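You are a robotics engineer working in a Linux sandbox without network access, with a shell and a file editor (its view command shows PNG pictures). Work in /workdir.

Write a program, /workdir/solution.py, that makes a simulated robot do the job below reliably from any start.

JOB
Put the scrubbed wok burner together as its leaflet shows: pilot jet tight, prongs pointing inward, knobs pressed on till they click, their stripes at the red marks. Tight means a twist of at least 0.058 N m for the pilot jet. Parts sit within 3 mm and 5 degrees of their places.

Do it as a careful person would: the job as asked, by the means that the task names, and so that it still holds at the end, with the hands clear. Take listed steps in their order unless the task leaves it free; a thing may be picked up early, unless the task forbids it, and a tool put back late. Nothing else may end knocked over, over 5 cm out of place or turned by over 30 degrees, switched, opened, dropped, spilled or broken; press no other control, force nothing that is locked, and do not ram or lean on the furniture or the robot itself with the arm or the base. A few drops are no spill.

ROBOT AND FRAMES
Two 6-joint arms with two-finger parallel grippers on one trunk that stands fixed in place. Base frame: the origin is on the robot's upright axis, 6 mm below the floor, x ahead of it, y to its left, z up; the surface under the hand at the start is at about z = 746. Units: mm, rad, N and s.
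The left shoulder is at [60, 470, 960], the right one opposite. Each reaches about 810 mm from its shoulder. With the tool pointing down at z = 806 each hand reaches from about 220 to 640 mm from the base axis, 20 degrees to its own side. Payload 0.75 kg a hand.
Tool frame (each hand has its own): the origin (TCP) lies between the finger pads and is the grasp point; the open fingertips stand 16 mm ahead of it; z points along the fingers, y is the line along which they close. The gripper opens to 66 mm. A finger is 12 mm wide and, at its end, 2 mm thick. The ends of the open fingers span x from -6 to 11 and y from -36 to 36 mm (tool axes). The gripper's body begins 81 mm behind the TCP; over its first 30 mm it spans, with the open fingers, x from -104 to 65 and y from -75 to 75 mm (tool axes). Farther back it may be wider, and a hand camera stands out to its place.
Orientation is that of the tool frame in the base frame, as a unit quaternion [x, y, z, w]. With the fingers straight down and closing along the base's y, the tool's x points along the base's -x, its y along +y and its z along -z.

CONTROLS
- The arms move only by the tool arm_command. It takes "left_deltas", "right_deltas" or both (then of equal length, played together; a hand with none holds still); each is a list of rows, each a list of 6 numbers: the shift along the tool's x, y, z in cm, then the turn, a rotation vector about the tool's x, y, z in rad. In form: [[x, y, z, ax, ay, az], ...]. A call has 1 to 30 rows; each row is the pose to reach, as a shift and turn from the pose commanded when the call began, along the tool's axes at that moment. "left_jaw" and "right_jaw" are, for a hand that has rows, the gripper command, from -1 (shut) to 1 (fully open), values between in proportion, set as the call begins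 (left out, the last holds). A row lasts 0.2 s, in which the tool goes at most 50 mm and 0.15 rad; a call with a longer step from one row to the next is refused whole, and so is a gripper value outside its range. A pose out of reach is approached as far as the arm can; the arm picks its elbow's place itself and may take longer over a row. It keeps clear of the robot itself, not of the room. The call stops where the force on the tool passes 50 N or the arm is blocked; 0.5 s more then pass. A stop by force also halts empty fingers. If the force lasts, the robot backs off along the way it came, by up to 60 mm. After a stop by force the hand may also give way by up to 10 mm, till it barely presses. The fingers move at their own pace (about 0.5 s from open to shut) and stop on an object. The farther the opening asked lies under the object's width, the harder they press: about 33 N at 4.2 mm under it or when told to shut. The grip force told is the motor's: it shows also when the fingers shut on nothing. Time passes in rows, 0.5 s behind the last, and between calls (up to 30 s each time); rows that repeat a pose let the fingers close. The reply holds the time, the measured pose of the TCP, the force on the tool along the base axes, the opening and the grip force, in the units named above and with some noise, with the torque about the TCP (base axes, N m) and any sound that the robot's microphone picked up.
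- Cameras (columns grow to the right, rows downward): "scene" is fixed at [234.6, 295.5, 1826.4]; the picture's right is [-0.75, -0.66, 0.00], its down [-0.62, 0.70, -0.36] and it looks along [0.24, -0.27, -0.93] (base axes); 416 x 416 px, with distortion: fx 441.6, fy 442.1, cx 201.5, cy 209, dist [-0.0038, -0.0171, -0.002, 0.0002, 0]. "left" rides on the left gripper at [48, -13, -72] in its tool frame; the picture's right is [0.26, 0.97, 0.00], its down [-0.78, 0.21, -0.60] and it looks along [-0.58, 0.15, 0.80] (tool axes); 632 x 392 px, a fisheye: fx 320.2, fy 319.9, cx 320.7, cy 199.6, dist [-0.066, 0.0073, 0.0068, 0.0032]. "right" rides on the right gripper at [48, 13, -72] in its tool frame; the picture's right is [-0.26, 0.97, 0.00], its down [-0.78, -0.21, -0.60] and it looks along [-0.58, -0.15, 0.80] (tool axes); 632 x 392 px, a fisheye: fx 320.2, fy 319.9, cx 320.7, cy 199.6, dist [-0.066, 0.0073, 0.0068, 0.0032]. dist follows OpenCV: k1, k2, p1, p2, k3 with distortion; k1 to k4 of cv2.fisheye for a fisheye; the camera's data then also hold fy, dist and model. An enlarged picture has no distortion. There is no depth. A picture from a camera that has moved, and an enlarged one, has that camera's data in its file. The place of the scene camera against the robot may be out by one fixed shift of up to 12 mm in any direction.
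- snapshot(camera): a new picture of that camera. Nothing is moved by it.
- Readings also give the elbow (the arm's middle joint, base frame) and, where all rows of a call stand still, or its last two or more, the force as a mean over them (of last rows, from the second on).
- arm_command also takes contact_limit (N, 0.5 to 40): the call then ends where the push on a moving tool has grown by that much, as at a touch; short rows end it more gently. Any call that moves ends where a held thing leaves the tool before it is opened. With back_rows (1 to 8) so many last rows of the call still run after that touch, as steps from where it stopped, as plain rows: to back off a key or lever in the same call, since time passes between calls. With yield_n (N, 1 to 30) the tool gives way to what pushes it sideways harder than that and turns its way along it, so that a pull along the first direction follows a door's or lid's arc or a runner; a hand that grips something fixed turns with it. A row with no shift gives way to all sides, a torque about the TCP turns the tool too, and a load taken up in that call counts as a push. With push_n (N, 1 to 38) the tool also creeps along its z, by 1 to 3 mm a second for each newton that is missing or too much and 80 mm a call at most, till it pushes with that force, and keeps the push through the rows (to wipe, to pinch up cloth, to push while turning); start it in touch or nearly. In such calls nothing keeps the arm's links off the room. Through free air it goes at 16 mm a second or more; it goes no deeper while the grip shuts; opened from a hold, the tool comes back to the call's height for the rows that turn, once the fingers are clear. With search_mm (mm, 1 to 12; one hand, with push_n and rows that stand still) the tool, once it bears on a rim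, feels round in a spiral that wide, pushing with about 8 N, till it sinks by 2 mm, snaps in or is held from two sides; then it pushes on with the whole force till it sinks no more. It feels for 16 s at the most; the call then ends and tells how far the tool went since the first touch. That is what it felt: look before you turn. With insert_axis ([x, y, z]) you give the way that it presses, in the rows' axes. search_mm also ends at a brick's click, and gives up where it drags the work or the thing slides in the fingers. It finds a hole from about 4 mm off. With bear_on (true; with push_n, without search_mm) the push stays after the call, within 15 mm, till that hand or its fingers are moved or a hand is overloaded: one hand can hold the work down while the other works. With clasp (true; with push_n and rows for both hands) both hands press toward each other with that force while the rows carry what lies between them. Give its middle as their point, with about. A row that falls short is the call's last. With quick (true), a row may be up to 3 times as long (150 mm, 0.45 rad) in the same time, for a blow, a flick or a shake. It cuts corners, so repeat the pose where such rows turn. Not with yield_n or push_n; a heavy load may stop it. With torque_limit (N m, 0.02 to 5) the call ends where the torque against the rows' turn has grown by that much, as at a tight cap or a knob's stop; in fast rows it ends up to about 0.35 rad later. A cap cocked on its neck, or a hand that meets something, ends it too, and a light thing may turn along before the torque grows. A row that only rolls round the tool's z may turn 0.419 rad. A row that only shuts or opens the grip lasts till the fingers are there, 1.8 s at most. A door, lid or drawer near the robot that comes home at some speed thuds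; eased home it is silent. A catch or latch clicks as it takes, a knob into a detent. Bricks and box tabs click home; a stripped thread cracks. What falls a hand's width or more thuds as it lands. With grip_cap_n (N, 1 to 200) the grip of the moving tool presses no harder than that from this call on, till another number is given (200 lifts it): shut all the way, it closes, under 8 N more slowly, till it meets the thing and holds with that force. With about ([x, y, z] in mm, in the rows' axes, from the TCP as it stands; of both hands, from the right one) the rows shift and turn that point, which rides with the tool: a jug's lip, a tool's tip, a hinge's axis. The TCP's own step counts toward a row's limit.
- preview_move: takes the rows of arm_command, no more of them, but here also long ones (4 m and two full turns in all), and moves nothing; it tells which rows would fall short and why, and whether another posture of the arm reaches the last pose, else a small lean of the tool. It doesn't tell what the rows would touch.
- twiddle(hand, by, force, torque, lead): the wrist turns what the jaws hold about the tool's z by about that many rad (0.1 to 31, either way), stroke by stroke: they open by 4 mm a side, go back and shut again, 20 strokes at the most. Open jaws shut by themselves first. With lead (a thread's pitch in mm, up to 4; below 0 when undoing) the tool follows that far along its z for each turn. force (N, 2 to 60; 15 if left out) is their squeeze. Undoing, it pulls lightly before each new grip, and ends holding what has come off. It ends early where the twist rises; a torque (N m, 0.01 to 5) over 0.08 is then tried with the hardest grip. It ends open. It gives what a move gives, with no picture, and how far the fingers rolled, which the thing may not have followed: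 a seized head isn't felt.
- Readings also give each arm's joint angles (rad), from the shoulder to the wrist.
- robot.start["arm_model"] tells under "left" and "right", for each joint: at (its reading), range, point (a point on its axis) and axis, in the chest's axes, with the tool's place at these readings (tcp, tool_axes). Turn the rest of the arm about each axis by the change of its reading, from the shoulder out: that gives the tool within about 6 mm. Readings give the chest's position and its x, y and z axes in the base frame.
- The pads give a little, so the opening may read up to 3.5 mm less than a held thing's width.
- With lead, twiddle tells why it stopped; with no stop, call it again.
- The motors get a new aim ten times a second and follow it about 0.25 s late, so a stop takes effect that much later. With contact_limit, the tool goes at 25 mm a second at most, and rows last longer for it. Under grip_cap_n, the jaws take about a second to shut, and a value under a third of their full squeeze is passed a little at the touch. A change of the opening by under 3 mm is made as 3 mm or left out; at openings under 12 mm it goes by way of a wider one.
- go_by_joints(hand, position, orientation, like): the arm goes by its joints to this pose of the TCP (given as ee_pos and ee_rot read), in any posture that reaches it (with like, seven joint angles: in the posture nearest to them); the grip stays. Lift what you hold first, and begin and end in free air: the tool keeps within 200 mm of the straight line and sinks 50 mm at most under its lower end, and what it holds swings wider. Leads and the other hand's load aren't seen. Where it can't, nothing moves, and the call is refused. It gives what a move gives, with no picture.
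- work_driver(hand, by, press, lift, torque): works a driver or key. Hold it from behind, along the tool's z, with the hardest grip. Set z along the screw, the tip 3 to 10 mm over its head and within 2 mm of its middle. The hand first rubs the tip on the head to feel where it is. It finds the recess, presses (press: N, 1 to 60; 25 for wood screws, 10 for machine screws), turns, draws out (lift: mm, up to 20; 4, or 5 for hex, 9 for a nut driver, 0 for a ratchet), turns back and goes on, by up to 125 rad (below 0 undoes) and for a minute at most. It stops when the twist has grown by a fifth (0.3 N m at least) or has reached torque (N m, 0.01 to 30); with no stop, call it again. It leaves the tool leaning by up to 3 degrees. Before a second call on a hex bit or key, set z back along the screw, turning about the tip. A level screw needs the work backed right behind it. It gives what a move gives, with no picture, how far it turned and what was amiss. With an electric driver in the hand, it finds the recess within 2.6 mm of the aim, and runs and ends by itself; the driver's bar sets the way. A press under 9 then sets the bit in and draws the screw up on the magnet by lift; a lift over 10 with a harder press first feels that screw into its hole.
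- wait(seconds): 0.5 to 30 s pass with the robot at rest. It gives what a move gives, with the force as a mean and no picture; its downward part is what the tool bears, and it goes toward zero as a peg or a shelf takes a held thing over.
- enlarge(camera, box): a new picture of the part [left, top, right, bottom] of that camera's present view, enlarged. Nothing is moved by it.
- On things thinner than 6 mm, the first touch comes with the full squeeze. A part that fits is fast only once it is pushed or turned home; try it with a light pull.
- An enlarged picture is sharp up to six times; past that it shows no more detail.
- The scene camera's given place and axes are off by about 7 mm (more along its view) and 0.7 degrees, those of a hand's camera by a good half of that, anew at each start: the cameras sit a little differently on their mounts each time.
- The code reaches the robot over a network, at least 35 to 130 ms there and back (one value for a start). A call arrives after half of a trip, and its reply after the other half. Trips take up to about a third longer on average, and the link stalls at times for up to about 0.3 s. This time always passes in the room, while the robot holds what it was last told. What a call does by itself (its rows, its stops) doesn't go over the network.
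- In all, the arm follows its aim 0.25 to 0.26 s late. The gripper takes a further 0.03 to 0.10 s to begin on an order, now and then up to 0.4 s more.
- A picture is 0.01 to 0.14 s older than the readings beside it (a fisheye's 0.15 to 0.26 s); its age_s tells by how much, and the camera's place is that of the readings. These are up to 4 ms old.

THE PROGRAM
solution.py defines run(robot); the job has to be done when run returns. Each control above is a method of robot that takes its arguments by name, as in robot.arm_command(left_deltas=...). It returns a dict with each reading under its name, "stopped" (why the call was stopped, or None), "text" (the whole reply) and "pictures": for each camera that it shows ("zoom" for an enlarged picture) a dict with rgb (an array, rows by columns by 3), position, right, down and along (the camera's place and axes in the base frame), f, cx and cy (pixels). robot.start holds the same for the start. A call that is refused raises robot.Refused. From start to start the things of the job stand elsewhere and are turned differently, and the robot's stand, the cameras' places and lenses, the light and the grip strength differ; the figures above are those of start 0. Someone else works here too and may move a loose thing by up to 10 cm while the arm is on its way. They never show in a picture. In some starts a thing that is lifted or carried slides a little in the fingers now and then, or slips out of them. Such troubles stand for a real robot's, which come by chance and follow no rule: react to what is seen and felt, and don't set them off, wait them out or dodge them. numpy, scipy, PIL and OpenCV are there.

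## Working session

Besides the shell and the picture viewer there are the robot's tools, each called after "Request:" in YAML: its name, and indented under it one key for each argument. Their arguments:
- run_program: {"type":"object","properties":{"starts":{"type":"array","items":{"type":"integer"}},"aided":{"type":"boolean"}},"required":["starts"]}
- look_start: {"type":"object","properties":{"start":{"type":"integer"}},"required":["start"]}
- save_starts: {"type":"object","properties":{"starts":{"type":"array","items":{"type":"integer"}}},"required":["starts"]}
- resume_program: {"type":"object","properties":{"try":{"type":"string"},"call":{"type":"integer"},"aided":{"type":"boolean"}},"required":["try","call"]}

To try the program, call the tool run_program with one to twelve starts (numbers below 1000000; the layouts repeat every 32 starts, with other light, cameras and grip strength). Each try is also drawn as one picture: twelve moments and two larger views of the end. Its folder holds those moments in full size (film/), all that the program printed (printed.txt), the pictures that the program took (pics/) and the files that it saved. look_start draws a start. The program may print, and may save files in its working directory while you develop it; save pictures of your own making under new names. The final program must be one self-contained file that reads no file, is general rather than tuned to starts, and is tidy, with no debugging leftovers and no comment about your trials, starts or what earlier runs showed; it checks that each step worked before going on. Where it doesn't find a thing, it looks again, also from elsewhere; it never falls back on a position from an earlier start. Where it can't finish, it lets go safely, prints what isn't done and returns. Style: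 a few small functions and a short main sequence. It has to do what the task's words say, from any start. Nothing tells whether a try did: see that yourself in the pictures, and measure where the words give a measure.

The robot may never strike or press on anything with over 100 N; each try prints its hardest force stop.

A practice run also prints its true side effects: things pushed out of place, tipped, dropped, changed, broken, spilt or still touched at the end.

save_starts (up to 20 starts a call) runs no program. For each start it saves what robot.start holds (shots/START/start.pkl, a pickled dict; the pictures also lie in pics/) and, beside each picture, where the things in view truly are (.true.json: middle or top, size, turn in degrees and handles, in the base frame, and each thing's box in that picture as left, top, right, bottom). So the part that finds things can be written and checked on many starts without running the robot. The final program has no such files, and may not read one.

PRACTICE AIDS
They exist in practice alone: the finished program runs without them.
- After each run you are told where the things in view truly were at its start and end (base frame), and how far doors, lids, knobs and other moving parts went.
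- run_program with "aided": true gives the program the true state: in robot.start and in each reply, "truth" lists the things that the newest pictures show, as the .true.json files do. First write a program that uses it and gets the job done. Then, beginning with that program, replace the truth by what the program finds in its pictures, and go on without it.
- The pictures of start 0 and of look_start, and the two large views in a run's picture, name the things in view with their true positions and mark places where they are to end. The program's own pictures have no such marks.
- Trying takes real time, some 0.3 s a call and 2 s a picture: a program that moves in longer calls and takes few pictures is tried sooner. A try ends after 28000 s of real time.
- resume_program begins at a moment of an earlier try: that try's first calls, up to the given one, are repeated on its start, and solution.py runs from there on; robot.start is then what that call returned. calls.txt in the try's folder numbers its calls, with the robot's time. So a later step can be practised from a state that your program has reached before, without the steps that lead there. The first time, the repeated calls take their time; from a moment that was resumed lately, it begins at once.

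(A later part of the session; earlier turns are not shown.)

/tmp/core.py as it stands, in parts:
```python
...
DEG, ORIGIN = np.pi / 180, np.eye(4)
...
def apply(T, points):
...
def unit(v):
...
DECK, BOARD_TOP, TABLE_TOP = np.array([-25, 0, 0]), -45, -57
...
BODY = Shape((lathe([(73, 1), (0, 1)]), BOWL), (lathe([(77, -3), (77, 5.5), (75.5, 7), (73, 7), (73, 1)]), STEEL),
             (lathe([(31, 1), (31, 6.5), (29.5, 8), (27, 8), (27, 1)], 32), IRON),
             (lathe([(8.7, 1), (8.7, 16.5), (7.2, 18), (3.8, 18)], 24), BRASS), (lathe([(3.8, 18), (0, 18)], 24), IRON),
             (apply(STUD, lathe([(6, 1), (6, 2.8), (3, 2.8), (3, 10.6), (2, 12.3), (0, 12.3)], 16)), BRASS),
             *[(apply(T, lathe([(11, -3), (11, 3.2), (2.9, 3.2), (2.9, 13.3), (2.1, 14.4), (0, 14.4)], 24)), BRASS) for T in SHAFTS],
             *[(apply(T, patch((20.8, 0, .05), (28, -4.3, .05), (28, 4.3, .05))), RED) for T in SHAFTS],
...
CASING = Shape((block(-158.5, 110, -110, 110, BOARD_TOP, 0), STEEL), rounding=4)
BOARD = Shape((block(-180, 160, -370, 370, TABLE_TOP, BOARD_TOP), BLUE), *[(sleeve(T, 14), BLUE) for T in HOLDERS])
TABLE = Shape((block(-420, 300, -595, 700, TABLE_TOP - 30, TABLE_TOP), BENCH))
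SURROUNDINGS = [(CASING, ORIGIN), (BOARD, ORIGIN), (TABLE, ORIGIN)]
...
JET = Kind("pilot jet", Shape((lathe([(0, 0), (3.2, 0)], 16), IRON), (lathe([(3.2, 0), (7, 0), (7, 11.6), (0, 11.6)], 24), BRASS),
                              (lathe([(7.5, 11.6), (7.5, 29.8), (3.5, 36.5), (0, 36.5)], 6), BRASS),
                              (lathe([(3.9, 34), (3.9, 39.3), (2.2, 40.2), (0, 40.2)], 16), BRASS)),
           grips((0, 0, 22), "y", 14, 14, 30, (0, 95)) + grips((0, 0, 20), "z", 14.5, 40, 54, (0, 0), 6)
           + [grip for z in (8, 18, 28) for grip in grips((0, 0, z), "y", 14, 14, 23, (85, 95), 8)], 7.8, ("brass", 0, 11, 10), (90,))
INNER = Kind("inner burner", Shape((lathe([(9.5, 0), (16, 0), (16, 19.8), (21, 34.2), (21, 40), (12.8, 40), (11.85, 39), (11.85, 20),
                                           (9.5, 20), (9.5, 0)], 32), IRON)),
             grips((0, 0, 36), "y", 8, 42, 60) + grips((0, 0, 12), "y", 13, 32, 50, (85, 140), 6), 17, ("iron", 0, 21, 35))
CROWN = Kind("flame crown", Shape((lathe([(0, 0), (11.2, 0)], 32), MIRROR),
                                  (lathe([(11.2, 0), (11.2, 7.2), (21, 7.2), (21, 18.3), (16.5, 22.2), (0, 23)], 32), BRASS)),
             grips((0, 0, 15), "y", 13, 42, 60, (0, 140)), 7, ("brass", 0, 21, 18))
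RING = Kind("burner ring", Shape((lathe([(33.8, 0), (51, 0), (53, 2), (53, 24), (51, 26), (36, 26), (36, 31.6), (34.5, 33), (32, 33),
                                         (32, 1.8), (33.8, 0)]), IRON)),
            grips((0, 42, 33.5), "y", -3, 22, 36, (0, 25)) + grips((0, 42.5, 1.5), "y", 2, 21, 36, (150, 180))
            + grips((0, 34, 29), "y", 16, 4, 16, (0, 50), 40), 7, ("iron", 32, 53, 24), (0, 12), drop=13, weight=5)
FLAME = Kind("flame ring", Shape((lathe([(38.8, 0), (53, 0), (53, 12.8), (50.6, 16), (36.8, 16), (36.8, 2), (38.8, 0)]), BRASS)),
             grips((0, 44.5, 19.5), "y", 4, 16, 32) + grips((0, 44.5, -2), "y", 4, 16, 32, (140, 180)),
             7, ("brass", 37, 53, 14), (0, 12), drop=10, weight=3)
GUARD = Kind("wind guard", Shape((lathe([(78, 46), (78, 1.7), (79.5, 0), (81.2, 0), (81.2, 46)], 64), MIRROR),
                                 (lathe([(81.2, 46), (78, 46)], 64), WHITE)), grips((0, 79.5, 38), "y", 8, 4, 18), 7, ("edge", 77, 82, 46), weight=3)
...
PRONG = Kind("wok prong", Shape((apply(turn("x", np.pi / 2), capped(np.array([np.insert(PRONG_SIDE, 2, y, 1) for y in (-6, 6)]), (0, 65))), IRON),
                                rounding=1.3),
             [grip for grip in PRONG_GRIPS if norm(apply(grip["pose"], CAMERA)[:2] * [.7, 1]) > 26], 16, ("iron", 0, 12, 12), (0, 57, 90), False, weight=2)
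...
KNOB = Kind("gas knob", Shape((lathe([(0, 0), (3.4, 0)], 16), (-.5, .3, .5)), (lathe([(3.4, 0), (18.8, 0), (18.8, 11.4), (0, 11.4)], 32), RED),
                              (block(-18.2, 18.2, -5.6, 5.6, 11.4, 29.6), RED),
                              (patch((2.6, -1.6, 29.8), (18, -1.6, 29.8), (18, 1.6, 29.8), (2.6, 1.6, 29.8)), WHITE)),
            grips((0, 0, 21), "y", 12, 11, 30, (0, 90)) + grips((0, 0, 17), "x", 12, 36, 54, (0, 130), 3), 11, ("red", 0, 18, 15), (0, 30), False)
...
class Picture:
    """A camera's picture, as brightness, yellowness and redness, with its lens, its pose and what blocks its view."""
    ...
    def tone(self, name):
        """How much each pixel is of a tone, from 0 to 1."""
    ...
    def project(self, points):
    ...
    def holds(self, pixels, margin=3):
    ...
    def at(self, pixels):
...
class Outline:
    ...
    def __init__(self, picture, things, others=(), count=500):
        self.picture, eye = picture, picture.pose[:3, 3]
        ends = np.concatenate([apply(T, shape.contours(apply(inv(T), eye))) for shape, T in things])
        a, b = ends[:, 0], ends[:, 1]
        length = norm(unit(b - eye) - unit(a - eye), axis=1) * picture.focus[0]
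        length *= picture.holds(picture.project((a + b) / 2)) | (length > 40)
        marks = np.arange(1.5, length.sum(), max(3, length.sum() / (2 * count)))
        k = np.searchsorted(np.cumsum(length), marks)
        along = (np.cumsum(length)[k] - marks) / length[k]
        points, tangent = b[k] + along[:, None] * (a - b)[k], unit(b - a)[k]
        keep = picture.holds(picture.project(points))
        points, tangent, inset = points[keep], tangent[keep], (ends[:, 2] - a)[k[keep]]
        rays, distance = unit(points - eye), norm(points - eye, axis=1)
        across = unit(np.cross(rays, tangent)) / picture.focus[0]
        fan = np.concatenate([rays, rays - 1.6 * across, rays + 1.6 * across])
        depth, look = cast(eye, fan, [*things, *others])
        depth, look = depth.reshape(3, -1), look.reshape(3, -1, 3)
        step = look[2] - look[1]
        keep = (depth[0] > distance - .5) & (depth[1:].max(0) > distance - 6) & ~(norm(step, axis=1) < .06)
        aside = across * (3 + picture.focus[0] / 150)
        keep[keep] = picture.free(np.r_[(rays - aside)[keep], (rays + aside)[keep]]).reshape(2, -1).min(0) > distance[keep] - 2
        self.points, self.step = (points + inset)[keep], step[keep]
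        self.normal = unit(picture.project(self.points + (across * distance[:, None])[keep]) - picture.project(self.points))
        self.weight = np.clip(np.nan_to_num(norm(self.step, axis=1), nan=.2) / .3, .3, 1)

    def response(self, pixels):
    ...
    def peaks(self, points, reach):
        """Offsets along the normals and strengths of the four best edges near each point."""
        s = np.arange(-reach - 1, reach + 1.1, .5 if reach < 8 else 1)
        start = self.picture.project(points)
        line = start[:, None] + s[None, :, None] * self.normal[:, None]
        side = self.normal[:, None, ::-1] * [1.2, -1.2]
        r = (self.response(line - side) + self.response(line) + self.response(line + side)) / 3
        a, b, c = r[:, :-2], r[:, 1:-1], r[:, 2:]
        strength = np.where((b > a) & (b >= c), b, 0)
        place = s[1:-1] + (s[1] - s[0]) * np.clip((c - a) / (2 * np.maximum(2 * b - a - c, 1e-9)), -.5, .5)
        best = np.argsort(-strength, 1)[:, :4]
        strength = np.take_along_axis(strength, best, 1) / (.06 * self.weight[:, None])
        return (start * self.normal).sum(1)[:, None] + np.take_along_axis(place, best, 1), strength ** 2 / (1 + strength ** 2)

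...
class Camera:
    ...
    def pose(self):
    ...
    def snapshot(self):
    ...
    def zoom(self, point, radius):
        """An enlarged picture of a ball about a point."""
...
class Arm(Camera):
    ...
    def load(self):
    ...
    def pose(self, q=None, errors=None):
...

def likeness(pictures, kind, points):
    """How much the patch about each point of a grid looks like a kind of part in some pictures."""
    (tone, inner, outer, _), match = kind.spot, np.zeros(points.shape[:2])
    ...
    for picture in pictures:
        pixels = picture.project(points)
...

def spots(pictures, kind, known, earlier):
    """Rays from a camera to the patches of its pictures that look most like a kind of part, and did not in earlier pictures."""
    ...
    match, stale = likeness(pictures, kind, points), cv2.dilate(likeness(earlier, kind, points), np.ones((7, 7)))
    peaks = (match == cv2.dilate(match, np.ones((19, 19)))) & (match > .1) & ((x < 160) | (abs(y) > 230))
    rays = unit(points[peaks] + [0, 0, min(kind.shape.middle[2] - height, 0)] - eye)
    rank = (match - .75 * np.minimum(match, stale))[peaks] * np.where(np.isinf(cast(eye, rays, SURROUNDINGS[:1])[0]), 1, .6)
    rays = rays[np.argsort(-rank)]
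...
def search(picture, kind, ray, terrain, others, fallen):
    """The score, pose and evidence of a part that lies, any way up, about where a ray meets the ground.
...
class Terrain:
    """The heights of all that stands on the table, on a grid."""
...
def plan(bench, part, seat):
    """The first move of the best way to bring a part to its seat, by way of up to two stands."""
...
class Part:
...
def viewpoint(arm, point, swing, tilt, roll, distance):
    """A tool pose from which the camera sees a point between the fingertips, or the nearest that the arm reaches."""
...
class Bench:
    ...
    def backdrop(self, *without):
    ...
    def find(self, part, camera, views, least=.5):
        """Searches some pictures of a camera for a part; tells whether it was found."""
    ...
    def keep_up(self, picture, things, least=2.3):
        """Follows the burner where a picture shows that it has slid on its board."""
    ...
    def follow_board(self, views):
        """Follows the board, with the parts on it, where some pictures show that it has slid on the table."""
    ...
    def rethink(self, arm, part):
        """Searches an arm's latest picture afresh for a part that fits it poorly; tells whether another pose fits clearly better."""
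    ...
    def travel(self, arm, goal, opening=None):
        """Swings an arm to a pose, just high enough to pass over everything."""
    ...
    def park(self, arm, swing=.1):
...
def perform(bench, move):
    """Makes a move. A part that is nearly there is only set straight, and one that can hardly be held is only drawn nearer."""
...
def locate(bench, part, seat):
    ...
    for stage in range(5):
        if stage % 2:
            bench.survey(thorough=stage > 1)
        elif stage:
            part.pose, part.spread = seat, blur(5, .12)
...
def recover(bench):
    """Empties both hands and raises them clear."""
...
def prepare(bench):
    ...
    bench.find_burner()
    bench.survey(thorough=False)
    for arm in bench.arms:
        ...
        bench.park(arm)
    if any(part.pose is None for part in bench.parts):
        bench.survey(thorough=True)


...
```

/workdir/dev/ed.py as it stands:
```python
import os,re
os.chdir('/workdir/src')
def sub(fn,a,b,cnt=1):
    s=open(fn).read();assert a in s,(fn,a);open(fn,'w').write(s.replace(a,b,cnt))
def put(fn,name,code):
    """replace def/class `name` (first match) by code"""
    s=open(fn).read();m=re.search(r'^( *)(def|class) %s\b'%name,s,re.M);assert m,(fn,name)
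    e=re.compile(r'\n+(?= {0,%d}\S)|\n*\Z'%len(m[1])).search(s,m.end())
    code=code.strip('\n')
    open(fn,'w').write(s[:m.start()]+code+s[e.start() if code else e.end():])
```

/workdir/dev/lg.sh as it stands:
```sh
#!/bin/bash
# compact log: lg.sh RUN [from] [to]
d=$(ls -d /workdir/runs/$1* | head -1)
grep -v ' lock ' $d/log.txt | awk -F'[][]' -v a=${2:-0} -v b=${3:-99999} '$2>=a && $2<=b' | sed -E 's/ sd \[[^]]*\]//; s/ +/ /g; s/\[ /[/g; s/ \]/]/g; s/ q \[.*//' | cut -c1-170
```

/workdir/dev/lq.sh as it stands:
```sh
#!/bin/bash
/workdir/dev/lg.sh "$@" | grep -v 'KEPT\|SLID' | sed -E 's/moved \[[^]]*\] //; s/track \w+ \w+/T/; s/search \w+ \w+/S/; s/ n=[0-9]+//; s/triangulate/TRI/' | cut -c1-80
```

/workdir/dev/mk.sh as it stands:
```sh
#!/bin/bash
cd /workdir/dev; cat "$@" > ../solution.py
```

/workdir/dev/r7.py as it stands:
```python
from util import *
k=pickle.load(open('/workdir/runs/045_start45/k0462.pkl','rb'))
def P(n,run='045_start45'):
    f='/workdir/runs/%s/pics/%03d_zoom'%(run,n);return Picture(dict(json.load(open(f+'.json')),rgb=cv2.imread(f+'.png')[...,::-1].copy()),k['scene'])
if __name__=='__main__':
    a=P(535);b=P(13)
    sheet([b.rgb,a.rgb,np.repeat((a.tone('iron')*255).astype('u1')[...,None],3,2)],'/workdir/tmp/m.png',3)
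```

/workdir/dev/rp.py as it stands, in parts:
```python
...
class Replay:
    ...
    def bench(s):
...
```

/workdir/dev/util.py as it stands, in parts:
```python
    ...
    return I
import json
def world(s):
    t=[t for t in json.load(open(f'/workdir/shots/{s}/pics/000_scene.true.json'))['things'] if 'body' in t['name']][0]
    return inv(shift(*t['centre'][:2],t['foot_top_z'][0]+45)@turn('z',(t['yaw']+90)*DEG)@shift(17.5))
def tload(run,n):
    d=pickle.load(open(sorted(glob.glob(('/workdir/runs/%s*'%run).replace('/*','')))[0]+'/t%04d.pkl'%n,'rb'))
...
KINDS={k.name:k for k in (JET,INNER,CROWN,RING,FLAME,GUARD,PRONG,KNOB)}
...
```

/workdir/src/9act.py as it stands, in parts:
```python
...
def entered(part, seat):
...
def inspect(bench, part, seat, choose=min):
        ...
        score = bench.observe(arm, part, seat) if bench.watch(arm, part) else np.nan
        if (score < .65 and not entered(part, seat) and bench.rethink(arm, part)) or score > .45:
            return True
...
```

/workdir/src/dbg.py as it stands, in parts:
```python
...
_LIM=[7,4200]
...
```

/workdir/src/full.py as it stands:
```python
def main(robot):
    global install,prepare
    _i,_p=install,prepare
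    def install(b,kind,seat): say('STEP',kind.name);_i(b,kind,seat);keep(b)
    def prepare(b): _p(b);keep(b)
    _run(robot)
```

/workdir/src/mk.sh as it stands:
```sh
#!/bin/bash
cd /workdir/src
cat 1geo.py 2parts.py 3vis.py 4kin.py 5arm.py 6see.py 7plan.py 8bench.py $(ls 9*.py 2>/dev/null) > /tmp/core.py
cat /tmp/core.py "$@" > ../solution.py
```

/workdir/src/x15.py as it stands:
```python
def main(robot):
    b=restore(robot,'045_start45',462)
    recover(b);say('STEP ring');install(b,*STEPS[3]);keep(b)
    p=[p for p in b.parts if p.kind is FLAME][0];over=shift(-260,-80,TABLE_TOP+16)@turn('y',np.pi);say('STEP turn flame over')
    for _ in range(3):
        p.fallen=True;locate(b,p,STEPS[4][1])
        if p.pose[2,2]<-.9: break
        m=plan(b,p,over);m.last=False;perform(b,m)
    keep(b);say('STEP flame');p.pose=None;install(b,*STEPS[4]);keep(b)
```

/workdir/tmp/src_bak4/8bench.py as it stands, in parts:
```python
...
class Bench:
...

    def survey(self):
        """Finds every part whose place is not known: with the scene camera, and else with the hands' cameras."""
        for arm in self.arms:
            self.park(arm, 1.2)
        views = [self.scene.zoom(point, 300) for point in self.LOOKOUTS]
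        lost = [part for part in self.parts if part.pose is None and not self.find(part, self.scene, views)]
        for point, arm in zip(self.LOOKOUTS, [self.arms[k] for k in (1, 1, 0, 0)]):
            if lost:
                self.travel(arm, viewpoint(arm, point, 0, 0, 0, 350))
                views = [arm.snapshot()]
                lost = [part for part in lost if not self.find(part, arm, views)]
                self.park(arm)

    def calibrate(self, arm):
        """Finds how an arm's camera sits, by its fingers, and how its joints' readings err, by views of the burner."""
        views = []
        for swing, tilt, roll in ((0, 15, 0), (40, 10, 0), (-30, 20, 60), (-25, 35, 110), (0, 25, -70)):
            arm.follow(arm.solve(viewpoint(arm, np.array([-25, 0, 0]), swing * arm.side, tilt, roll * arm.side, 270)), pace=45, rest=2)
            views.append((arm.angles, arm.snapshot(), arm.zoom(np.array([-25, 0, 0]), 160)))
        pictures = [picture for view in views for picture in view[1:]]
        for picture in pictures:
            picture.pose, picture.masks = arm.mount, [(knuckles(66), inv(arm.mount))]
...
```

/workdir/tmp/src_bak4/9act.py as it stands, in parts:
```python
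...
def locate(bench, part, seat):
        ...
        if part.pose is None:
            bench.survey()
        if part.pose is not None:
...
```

View /workdir/tmp/m.png

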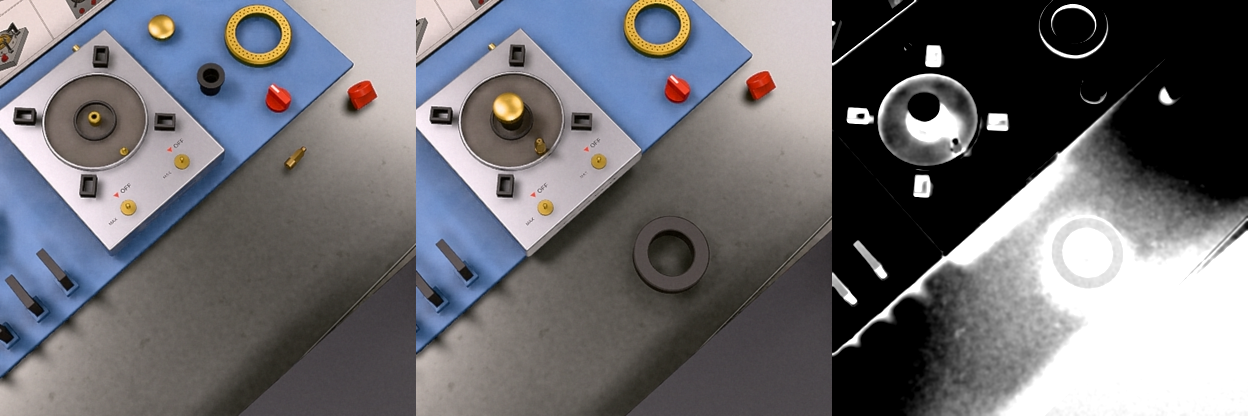

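```bash
cd /workdir/dev && cp /tmp/core.py /tmp/core_old.py && python - <<'E'
from ed import *
sub('3vis.py','''        marks = np.arange(1.5, length.sum(), max(3, length.sum() / (2 * count)))
''','''        marks = np.arange(1.5, length.sum(), spacing := max(3, length.sum() / (2 * count)))
''')
sub('3vis.py','''        self.weight = np.clip(np.nan_to_num(norm(self.step, axis=1), nan=.2) / .3, .3, 1)
''','''        self.contrast = np.clip(np.nan_to_num(norm(self.step, axis=1), nan=.2) / .3, .3, 1)
        self.weight = self.contrast / self.overlap(spacing)

    def overlap(self, spacing):
        """How many edges fall together in the picture at each point."""
        pixels = self.picture.project(self.points).astype("f4")
        across, along = [abs(n @ pixels.T - (n * pixels).sum(1)[:, None]) for n in np.array([self.normal, self.normal[:, ::-1] * [1, -1]], "f4")]
        return (np.maximum(1 - along / np.float32(spacing), 0) * (across < 1.5)).sum(1)
''')
sub('3vis.py','(.06 * self.weight[:, None])','(.06 * self.contrast[:, None])',2)
put('6see.py','likeness','''
def likeness(pictures, kind, points, earlier=()):
    """How much the patch about each point of a grid looks like a kind of part in some pictures, and differs from the same views earlier."""
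    (tone, inner, outer, _), match = kind.spot, np.zeros(points.shape[:2])
    r = norm(np.mgrid[-outer - 10:outer + 11:2, -outer - 10:outer + 11:2], axis=0)
    on, around = (r >= inner) & (r <= outer), (r > inner - 10) & (r < outer + 10) & ((r < inner - 2) | (r > outer + 2))
    for k, picture in enumerate(pictures):
        pixels = picture.project(points)
        toned = cv2.remap(picture.tone(tone), pixels.astype("f4"), None, cv2.INTER_LINEAR, borderMode=cv2.BORDER_REPLICATE)
        for old in earlier[k::len(pictures)]:
            toned *= np.clip(norm(picture.at(pixels) - old.at(before := old.project(points)), axis=2) / .03 - 1, 0, 1) * old.holds(before)
        match = np.maximum(match, cv2.filter2D(toned, -1, on / on.sum() - around / around.sum()) * picture.holds(pixels, 15))
    return match
''')
sub('6see.py','''    peaks = (match == cv2.dilate(match, np.ones((19, 19)))) & (match > .1) & ((x < 160) | (abs(y) > 230))
''','''    both = match + likeness([picture for picture in pictures if earlier and picture.fisheye is None], kind, points, earlier)
    peaks = (both == cv2.dilate(both, np.ones((19, 19)))) & (both > .1) & ((x < 160) | (abs(y) > 230))
''')
sub('6see.py','rank = (match - .75','rank = (both - .75')
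put('8bench.py','survey','''
    def survey(self):
        """Looks for every part whose place is not known with the scene camera."""
        for arm in self.arms:
            self.park(arm, 1.2)
        self.keep_up(self.scene.zoom(DECK, 220), self.backdrop())
        views = [self.scene.zoom(point, 300) for point in self.LOOKOUTS]
        self.follow_board(views)
        lost = [part for part in self.parts if part.pose is None and not self.find(part, self.scene, views)]
        self.earlier = self.earlier or [copy(view) for view in 2 * views if not lost]

    def scout(self):
        """Looks for every part whose place is not known with the hands' cameras."""
        for point, arm in zip(self.LOOKOUTS, [self.arms[k] for k in (1, 1, 0, 0)]):
            if lost := [part for part in self.parts if part.pose is None]:
                self.travel(arm, viewpoint(arm, point, 0, 0, 0, 350))
                views = [arm.snapshot()]
                for part in lost:
                    self.find(part, arm, views)
                self.park(arm)
''')
sub('9act.py','''        if stage % 2:
            bench.survey(thorough=stage > 1)
        elif stage:''','''        if stage == 1:
            bench.survey()
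        elif stage == 3:
            bench.scout()
        elif stage:''')
sub('9act.py','bench.survey(thorough=False)','bench.survey()')
sub('9act.py','''    if any(part.pose is None for part in bench.parts):
        bench.survey(thorough=True)
''','''    bench.scout()
''')
E
../src/mk.sh; cat > r8.py <<'E'
from util import *
import core_old as O,os,random
random.seed(int(sys.argv[1]))
np.set_printoptions(precision=2)
OK={k.name:k for k in (O.JET,O.INNER,O.CROWN,O.RING,O.FLAME,O.GUARD,O.PRONG,O.KNOB)}
L={}
for D in sorted(glob.glob('/workdir/runs/04[35]*')):
    for l in open(D+'/log.txt'):
        m=re.match(r'\[(\d+)\] +track (\w+ \w+) (\S+) .* at \[(.*?)\] .*truth\[(.*)\] t(\d+)',l)
        if m and norm(np.array(m[5].split(),float))<12: L.setdefault(m[2],[]).append((os.path.basename(D),int(m[1]),np.array(m[5].split(),float)))
for name in list(L)[int(sys.argv[1])::2]:
    R=[];sh=KINDS[name].shape
    for run,n,off in random.sample(L[name],100):
        p,d=tload(run+'/',n);tr=apply(d['result'][1],sh.middle)+off;r=[]
        others=[(BODY,ORIGIN),*SURROUNDINGS]+[(KINDS[n].shape,P) for n,P in d['others']]
        for f in (O.track,track):
            t=time.time();s,T,_=f(p,sh,d['T'],d['spread'],others,d['doubt']);r+=[s,norm(apply(T,sh.middle)-tr),time.time()-t]
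        R.append(r)
    R=np.array(R);print(name,np.nanmean(R,0),'score change',np.nanpercentile(R[:,3]-R[:,0],[2,50,98]),'err>3',(R[:,[1,4]]>3).sum(0),flush=True)
E
(OMP_NUM_THREADS=1 timeout 560 python r8.py 0 & OMP_NUM_THREADS=1 timeout 560 python r8.py 1; wait)
```

```text
pilot jet [0.68 1.94 0.27 0.67 1.93 0.28] score change [-0.05 -0.01  0.04] err>3 [13 13]
inner burner [0.64 1.47 0.39 0.64 1.46 0.4 ] score change [-0.02 -0.    0.03] err>3 [10 10]
flame crown [0.89 1.81 0.29 0.89 1.8  0.3 ] score change [-0.01 -0.    0.01] err>3 [13 13]
burner ring [0.71 2.56 0.44 0.71 2.53 0.45] score change [-0.03 -0.    0.1 ] err>3 [25 24]
flame ring [0.85 1.73 0.47 0.85 1.73 0.49] score change [-0.02 -0.    0.01] err>3 [19 19]
wind guard [0.8  2.05 0.48 0.77 1.96 0.5 ] score change [-0.08 -0.03 -0.  ] err>3 [15 15]
wok prong [0.73 2.02 0.34 0.72 2.09 0.35] score change [-0.09 -0.    0.02] err>3 [18 17]
gas knob [0.74 1.96 0.29 0.73 1.95 0.3 ] score change [-0.06 -0.01  0.01] err>3 [21 21]
```

```bash
cd /workdir/dev && cat > r9.py <<'E'
from r7 import *
kinds=[PRONG]*4+[GUARD,FLAME,RING,KNOB,KNOB,CROWN,INNER,JET]
known=[(kd.shape,p[0]) for kd,p in zip(kinds,k['parts']) if kd is not RING]
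k0=pickle.load(open('/workdir/runs/045_start45/k0063.pkl','rb'))
views=[P(n) for n in range(534,538)];early=[P(n) for n in [12,13,14,15]*2]
for e in early[4:]: e.pose=k0['scene']
eye=k['scene'][:3,3];stand=k['arms'][0]['base']@inv(k['arms'][0]['shoulder']);ter=Terrain(known,stand,k['board'])
others=[(BODY,ORIGIN),(CASING,ORIGIN),(BOARD,k['board']),(TABLE,k['board']),*known]
for kind in (RING,INNER,PRONG):
    t=time.time();rays=spots(views,kind,known,early);print(kind.name,[np.round((eye+r*(-30-eye[2])/r[2])[:2]).tolist() for r in rays[:6]],'%.1f'%(time.time()-t))
for r in spots(views,RING,known,early)[:4]:
    p=min(views,key=lambda v:norm(v.project(eye+r*1000)-208));t=time.time();s,T,e=search(p,RING,r,ter,others,True);print('%.2f %.0f'%(s,e),None if T is None else (T[:3,3],T[2,2]),'%.1f'%(time.time()-t))
for n in (538,539,540):
    p=P(n);r=unit(p.pose[:3,:3]@np.r_[(208-p.centre)/p.focus,1]);s,T,e=search(p,RING,r,ter,others,True);print(n,'%.2f %.0f'%(s,e),None if T is None else (T[:3,3],T[2,2]))
print(len(spots(views,RING,known,[])))
E
OMP_NUM_THREADS=1 python r9.py
```

```text
burner ring [[-302.0, -20.0], [147.0, -325.0], [-212.0, 58.0], [-212.0, -32.0], [-212.0, 18.0], [-212.0, -70.0]] 0.5
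inner burner [[-179.0, 87.0], [-271.0, -35.0], [-179.0, -7.0], [-177.0, -45.0], [128.0, -359.0], [-18.0, -17.0]] 0.5
wok prong [[-175.0, 94.0], [-270.0, -29.0], [-173.0, -71.0], [-173.0, 5.0], [188.0, -318.0], [-346.0, -13.0]] 0.5
0.48 27 (array([-291.02,  -39.8 ,  -21.85]), np.float64(-0.9999192319640915)) 1.2
0.11 -15 (array([ 119.51, -342.36,    9.88]), np.float64(-0.08837474509077853)) 1.2
0.21 -6 (array([-168.72,   64.15,   -3.66]), np.float64(-0.007314064576599777)) 1.2
0.17 -8 (array([-201.71,  -22.59,   -1.22]), np.float64(-0.13517730210986573)) 1.2
538 0.21 -13 (array([-198.78,  141.43,   -6.14]), np.float64(0.17835004535596005))
539 0.44 65 (array([ -27.44, -268.13,  -27.95]), np.float64(0.9999139596831043))
540 0.42 14 (array([ 228.9 , -202.82,   -6.19]), np.float64(0.18254016074379573))
27
```

```bash
cd /workdir/dev && python - <<'E'
from ed import *
sub('8bench.py','not self.find(part, self.scene, views)]','not self.find(part, self.scene, views, .42 if part.fallen else .5)]')
sub('x15.py',"    recover(b);","""    import json
    def P(n,pose):
        f='/workdir/runs/045_start45/pics/%03d_zoom'%n;return Picture(dict(json.load(open(f+'.json')),rgb=cv2.imread(f+'.png')[...,::-1].copy()),pose)
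    b.earlier=[P(n,T) for T in (b.scene.mount,pickle.load(open('/workdir/runs/045_start45/k0063.pkl','rb'))['scene']) for n in range(12,16)];_LIM[:]=4,1800
    recover(b);""")
E
cd ..; src/mk.sh dbg.py x15.py
```

```text
(no output)
```

Request:
resume_program:
  try: "045_start45"
  call: 462
  aided: true

```text
start 45: the program ran to its end; ended at 871 s after 110 calls; force stops 0; side effects: none; picture: runs/049_start45/film.png
truly, at the start (base frame, mm): inner burner middle [563.0, -151.0, 776.0], turned 80.0 degrees; flame crown middle [685.0, -154.0, 768.0], turned 46.0 degrees; burner ring middle [743.0, -306.0, 773.0], turned 99.0 degrees; flame ring middle [581.0, -264.0, 764.0], turned -87.0 degrees; wind guard middle [632.0, 301.0, 779.0], turned 106.0 degrees; wok prong middle [467.0, 356.0, 797.0], turned -87.0 degrees; wok prong middle [470.0, 304.0, 797.0], turned -87.0 degrees; wok prong middle [472.0, 252.0, 797.0], turned -87.0 degrees; wok prong middle [475.0, 200.0, 797.0], turned -87.0 degrees; pilot jet middle [394.0, -176.0, 751.0], turned 8.0 degrees; gas knob middle [478.0, -214.0, 771.0], turned -87.0 degrees; gas knob middle [403.0, -322.0, 758.0], turned 174.0 degrees; wok burner body middle [594.0, 27.0, 788.0], turned -87.0 degrees; burner board middle [601.0, 27.0, 757.0], turned -87.0 degrees
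truly, at the end (base frame, mm): inner burner middle [584.0, 16.0, 821.0], turned 21.0 degrees; flame crown middle [584.0, 15.0, 845.0], turned 83.0 degrees; burner ring middle [584.0, 18.0, 818.0], turned 10.0 degrees; flame ring middle [580.0, -264.0, 764.0], turned -87.0 degrees; wind guard middle [631.0, 301.0, 779.0], turned 106.0 degrees; wok prong middle [467.0, 356.0, 797.0], turned -87.0 degrees; wok prong middle [469.0, 304.0, 797.0], turned -87.0 degrees; wok prong middle [472.0, 252.0, 797.0], turned -87.0 degrees; wok prong middle [474.0, 200.0, 797.0], turned -87.0 degrees; pilot jet middle [520.0, 14.0, 824.0], turned 137.0 degrees; gas knob middle [477.0, -214.0, 771.0], turned -87.0 degrees; gas knob middle [403.0, -322.0, 758.0], turned 174.0 degrees; wok burner body middle [567.0, 16.0, 788.0], turned -87.0 degrees; burner board middle [601.0, 27.0, 757.0], turned -87.0 degrees; wok burner leaflet middle [875.0, 41.0, 877.0], turned -87.0 degrees
CRASH AttributeError("'NoneType' object has no attribute 'last' and no __dict__ for se
real 209 s
```

```bash
cd /workdir; dev/lq.sh $(ls runs | tail -1) 460 1200 | grep -v "jaws 75\|seated False" | head -120
```

```text
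[463] jaws 6.0 6.1 0.0
[467] STEP ring
[472] T 0.14 at [-120. -41.9 82.6] t9.4 truth[-169.6 0.8 -138.9] t180
[472] S none
[472] rethink False
[474] S 0.60 [-289.3 -39.3 -24.6] t180 truth[-1.7 0.5 1.1] t180
[475] S 0.27 [-385.8 35.2 -1.1] t98 truth[78.5 -73.1 -36.6] t180
[476] S 0.27 [-308.3 -65.6 66.8] t29 truth[25.3 27.8 -121.3] t180
[477] S 0.17 [-77.8 121.1 63.3] t167 truth[-213.6 -156.1 -87.2] t180
[478] S 0.23 [-289.7 -38.9 -35.] t25 truth[3.2 -5.2 -20.] t180
[479] S 0.19 [-278.5 -30.2 -22.1] t44 truth[-5.3 -17.6 -29.7] t180
[482] T 0.72 at [-290.3 -39.8 -24.6] t179.3 truth[-0.7 0.9 1.1] t180
[482] pick burner ring right slant 150 up w 21 op 65.9 cost 13.3 stand [-260. -0
[485] T 0.64 at [-290. -39.7 -25.3] t179.7 truth[-0.9 0.9 1.8] t180
[492] lower False F 1.8/1.8 [-0.3 0.2 -1.3] [0.1 -0.2 -0.4]
[500] lower False F 0.9/-0.3 [0.3 1. 0.6] [0.6 0.1 0.]
[502] jaws 0 21.8 32.7
[502] carry burner ring right slant 150 up w 21 op 21.8 cost 13.3 stand [-260. -
[507] T 0.72 at [-308.8 -67.6 5.8] t175.3 truth[-0.5 1.4 1.6] t175
[512] T 0.74 at [-258.7 -0.7 32.4] t94.6 truth[-0.1 1.9 0.9] t94
[521] lower True F 0.9/-2.9 [2. 2. 9.9] [1.1 0.5 -0.3]
[523] jaws 27.1 27.2 0.6
[526] T 0.46 at [-250.6 3. -5.1] t89.9 truth[-0.1 1.8 1.1] t90
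[529] T 0.71 at [-250. 3.2 -5.3] t90.0 truth[-0.6 1.5 1.3] t90
[529] pick burner ring left slant 25 up w 22 op 65.9 cost 5.9 last [0. 0. -0.] t
[534] T 0.77 at [-249.7 3.2 -5.5] t90.1 truth[-0.8 1.5 1.5] t90
[544] lower False F 1.2/2.0 [-0.2 -0.3 -1.7] [0.2 0.3 -0.6]
[547] jaws 0 22.1 32.5
[547] carry burner ring left slant 25 up w 22 op 22.1 cost 5.9 last [0. 0. -0.] 
[550] T 0.82 at [-245.4 -0.4 26.6] t90.5 truth[0.1 1.9 1.6] t90
[554] T 0.74 at [1.3 0.4 84.7] t10.7 truth[0.3 0.3 0.1] t11
[556] T 0.76 at [-0.3 1. 69.] t8.1 truth[0.1 0.5 -0.4] t8
[564] lower False F -4.4/-3.8 [-0.5 0.7 -0.4] [0.1 0.1 0.2]
[566] T 0.71 at [-1.6 2.2 9.3] t6.6 truth[0.1 0.5 0.3] t7
[566] insert True [2.8 9.3 1. 0.]
[567] jaws 27.4 27.5 0.0
[569] T 0.59 at [-0.3 0.6 0.3] t0.1 truth[-0.1 0.5 0.2] t0
[569] seated True [0.7 0. 0. 0.]
[569] STEP turn flame over
[572] T 0.90 at [-18.1 -280.5 -45.3] t0.5 truth[-1.1 0.3 0.3] t0
[572] CRASH Traceback (most recent call last):
```

```bash
cd /workdir/dev && python - <<'E'
from ed import *
sub('x15.py',"        m=plan(b,p,over);m.last=False;perform(b,m)","        s0=stands;globals()['stands']=lambda q,t:s0(Part(FLAME,over),t);m=plan(b,p,over);globals()['stands']=s0;m.last=False;perform(b,m)")
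E
cd ..; src/mk.sh dbg.py x15.py
```

```text
(no output)
```

Request:
resume_program:
  try: "045_start45"
  call: 462
  aided: true

```text
start 45: the program ran to its end; ended at 1177 s after 305 calls; force stops 0; side effects: none; picture: runs/050_start45/film.png
truly, at the start (base frame, mm): inner burner middle [563.0, -151.0, 776.0], turned 80.0 degrees; flame crown middle [685.0, -154.0, 768.0], turned 46.0 degrees; burner ring middle [743.0, -306.0, 773.0], turned 99.0 degrees; flame ring middle [581.0, -264.0, 764.0], turned -87.0 degrees; wind guard middle [632.0, 301.0, 779.0], turned 106.0 degrees; wok prong middle [467.0, 356.0, 797.0], turned -87.0 degrees; wok prong middle [470.0, 304.0, 797.0], turned -87.0 degrees; wok prong middle [472.0, 252.0, 797.0], turned -87.0 degrees; wok prong middle [475.0, 200.0, 797.0], turned -87.0 degrees; pilot jet middle [394.0, -176.0, 751.0], turned 8.0 degrees; gas knob middle [478.0, -214.0, 771.0], turned -87.0 degrees; gas knob middle [403.0, -322.0, 758.0], turned 174.0 degrees; wok burner body middle [594.0, 27.0, 788.0], turned -87.0 degrees; burner board middle [601.0, 27.0, 757.0], turned -87.0 degrees
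truly, at the end (base frame, mm): flame crown middle [584.0, 15.0, 845.0], turned 85.0 degrees; burner ring middle [585.0, 17.0, 818.0], turned -23.0 degrees; flame ring middle [585.0, 17.0, 835.0], turned -167.0 degrees; wind guard middle [631.0, 301.0, 779.0], turned 106.0 degrees; wok prong middle [467.0, 356.0, 797.0], turned -87.0 degrees; wok prong middle [469.0, 304.0, 797.0], turned -87.0 degrees; wok prong middle [472.0, 252.0, 797.0], turned -87.0 degrees; wok prong middle [474.0, 200.0, 797.0], turned -87.0 degrees; pilot jet middle [520.0, 14.0, 824.0], turned 137.0 degrees; gas knob middle [477.0, -214.0, 771.0], turned -87.0 degrees; gas knob middle [403.0, -322.0, 758.0], turned 174.0 degrees; wok burner body middle [567.0, 16.0, 788.0], turned -87.0 degrees; burner board middle [601.0, 27.0, 757.0], turned -87.0 degrees; wok burner leaflet middle [875.0, 41.0, 877.0], turned -87.0 degrees
real 523 s
```

```bash
cd /workdir; dev/lq.sh $(ls runs | tail -1) 460 1200 | grep -v "jaws 75\|seated False" | awk '/STEP turn/{f=1} f||/MISHAP|seated/' | head -120
```

```text
[585] seated True [1.2 0. 0. 0.]
[585] STEP turn flame over
[588] T 0.90 at [-18.3 -280.6 -45.3] t0.4 truth[-0.9 0.4 0.3] t0
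[588] pick flame ring right slant 40 down w 16 op 65.9 cost 10.2 stand [-260. -2
[591] T 0.89 at [-18.3 -280.1 -46.7] t0.2 truth[-0.9 -0.1 1.7] t0
[602] lower False F 0.6/0.3 [-0.1 0.9 -4.9] [-0. 0.3 0.4]
[611] lower False F 0.5/1.3 [0.8 0.1 -0.1] [0.1 -0.1 -0.1]
[613] jaws 0 16.3 32.8
[613] carry flame ring right slant 40 down w 16 op 16.3 cost 10.2 stand [-260. -
[618] T 0.79 at [-48.6 -291.2 -16.] t2.4 truth[-0.9 -0.4 2.] t3
[622] T 0.71 at [-259.4 -239.9 27.8] t90.7 truth[0.2 1.5 0.3] t90
[629] lower True F 1.1/-2.8 [1.4 0.2 10.2] [0.6 -0.1 -0.]
[631] jaws 22.0 22.1 0.8
[634] T 0.70 at [-252.6 -234.5 -5.5] t90.0 truth[-0.2 1.1 1.5] t90
[634] pick flame ring right slant 140 up w 16 op 30.1 cost 3.6 stand [-260. -80.
[637] T 0.80 at [-252.8 -234.9 -5.8] t89.9 truth[-0. 1.5 1.8] t90
[646] lower False F 1.2/1.8 [-0.3 -0. -1.2] [-0.3 0.2 -0.2]
[649] jaws 0 15.4 33.1
[649] carry flame ring right slant 139 up w 16 op 15.4 cost 3.6 stand [-260. -80
[651] T 0.82 at [-250.1 -234.4 6.3] t90.6 truth[-0.8 0.7 0.8] t90
[655] T 0.85 at [-261.5 -80.1 -3.6] t171.3 truth[0.7 0.4 1.5] t171
[665] lower True F 0.9/-2.2 [-0.6 4.2 13.1] [0.8 0.2 0.4]
[667] jaws 21.0 21.1 0.0
[671] T 0.73 at [-259.9 -74.9 -40.5] t179.1 truth[-0.8 1.5 -0.6] t180
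[671] STEP flame
[681] S 0.67 [-259.7 -74.4 -47.3] t12 truth[-0.2 -0.4 -9.5] t180
[684] T 0.47 at [-262.9 -73.4 -49.8] t2.2 truth[2.5 -0.1 -7.2] t180
[684] S 0.68 [-259.9 -74.4 -41.1] t179 truth[-0.9 1.1 0.1] t180
[684] rethink True
[684] pick flame ring left slant 145 up w 16 op 65.9 cost 11.0 stand [-260. 80. 
[690] T 0.84 at [-258.5 -74.7 -41.8] t179.6 truth[-2.2 1.4 0.8] t180
[700] lower False F 0.1/1.7 [-0.6 0.8 -3.7] [0.5 0.1 -0.]
[707] lower False F 1.4/1.7 [0.1 0.4 -0.1] [0.4 0. -0.1]
[709] jaws 0 16.3 33.0
[709] carry flame ring left slant 145 up w 16 op 16.3 cost 11.0 stand [-260. 80.
[712] T 0.84 at [-256.3 -77. -12.8] t178.7 truth[-1.7 0.6 0.8] t179
[717] T 0.85 at [-259.8 79.2 27.5] t89.3 truth[0.8 2.5 1.4] t90
[726] lower True F 2.2/-2.3 [3.9 -2.3 9.8] [-0.8 -0.9 0.3]
[728] jaws 22.3 22.4 0.6
[731] T 0.72 at [-251.4 78.3 -6.4] t90.1 truth[1.2 2. 1.4] t90
[734] T 0.83 at [-250.1 77.8 -6.] t90.1 truth[-0.1 2.5 1.] t90
[734] pick flame ring left slant 55 up w 16 op 65.9 cost 4.5 last [0. -0. 26.] t
[738] T 0.78 at [-249.8 78.5 -6.] t91.7 truth[-0.5 1.7 1.3] t90
[746] lower False F 1.3/-1.3 [0.2 -0.2 -0.1] [0.2 0. -0.]
[749] jaws 0 15.7 32.7
[749] carry flame ring left slant 56 up w 16 op 15.7 cost 4.5 last [0. -0. 26.] 
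[752] T 0.77 at [-247.3 70.1 22.6] t90.1 truth[-0.1 2. 2.5] t88
[757] T 0.90 at [1.2 -1.4 62.2] t6.3 truth[-0.3 -0.2 -0.2] t6
[759] T 0.84 at [-0.9 -0.2 50.] t6.5 truth[0.5 -0.6 0.] t6
[762] lower False F -3.2/-2.7 [-0.6 -0.2 -0.7] [1.6 0.4 0.4]
[764] T 0.83 at [-0.3 0.5 32.4] t7.2 truth[-0. -0.9 -0.3] t6
[764] insert True [0.6 6.4 1.9 0.]
[765] jaws 21.0 21.1 0.1
[767] T 0.86 at [0.3 -0.2 26.4] t0.6 truth[0.2 0.2 -0.4] t0
[767] seated True [0.7 0. 0. 0.]
```

```bash
cd /workdir/dev && python - <<'E'
from ed import *
sub('9act.py',"        if (score < .65 and not entered(part, seat) and bench.rethink(arm, part)) or score > .45:",
"        if (score < (.8 if part.fallen else .65) and not entered(part, seat) and bench.rethink(arm, part)) or score > .45:")
E
cd ..; src/mk.sh dbg.py full.py; cp -r src tmp/src_bak11
```

```text
(no output)
```

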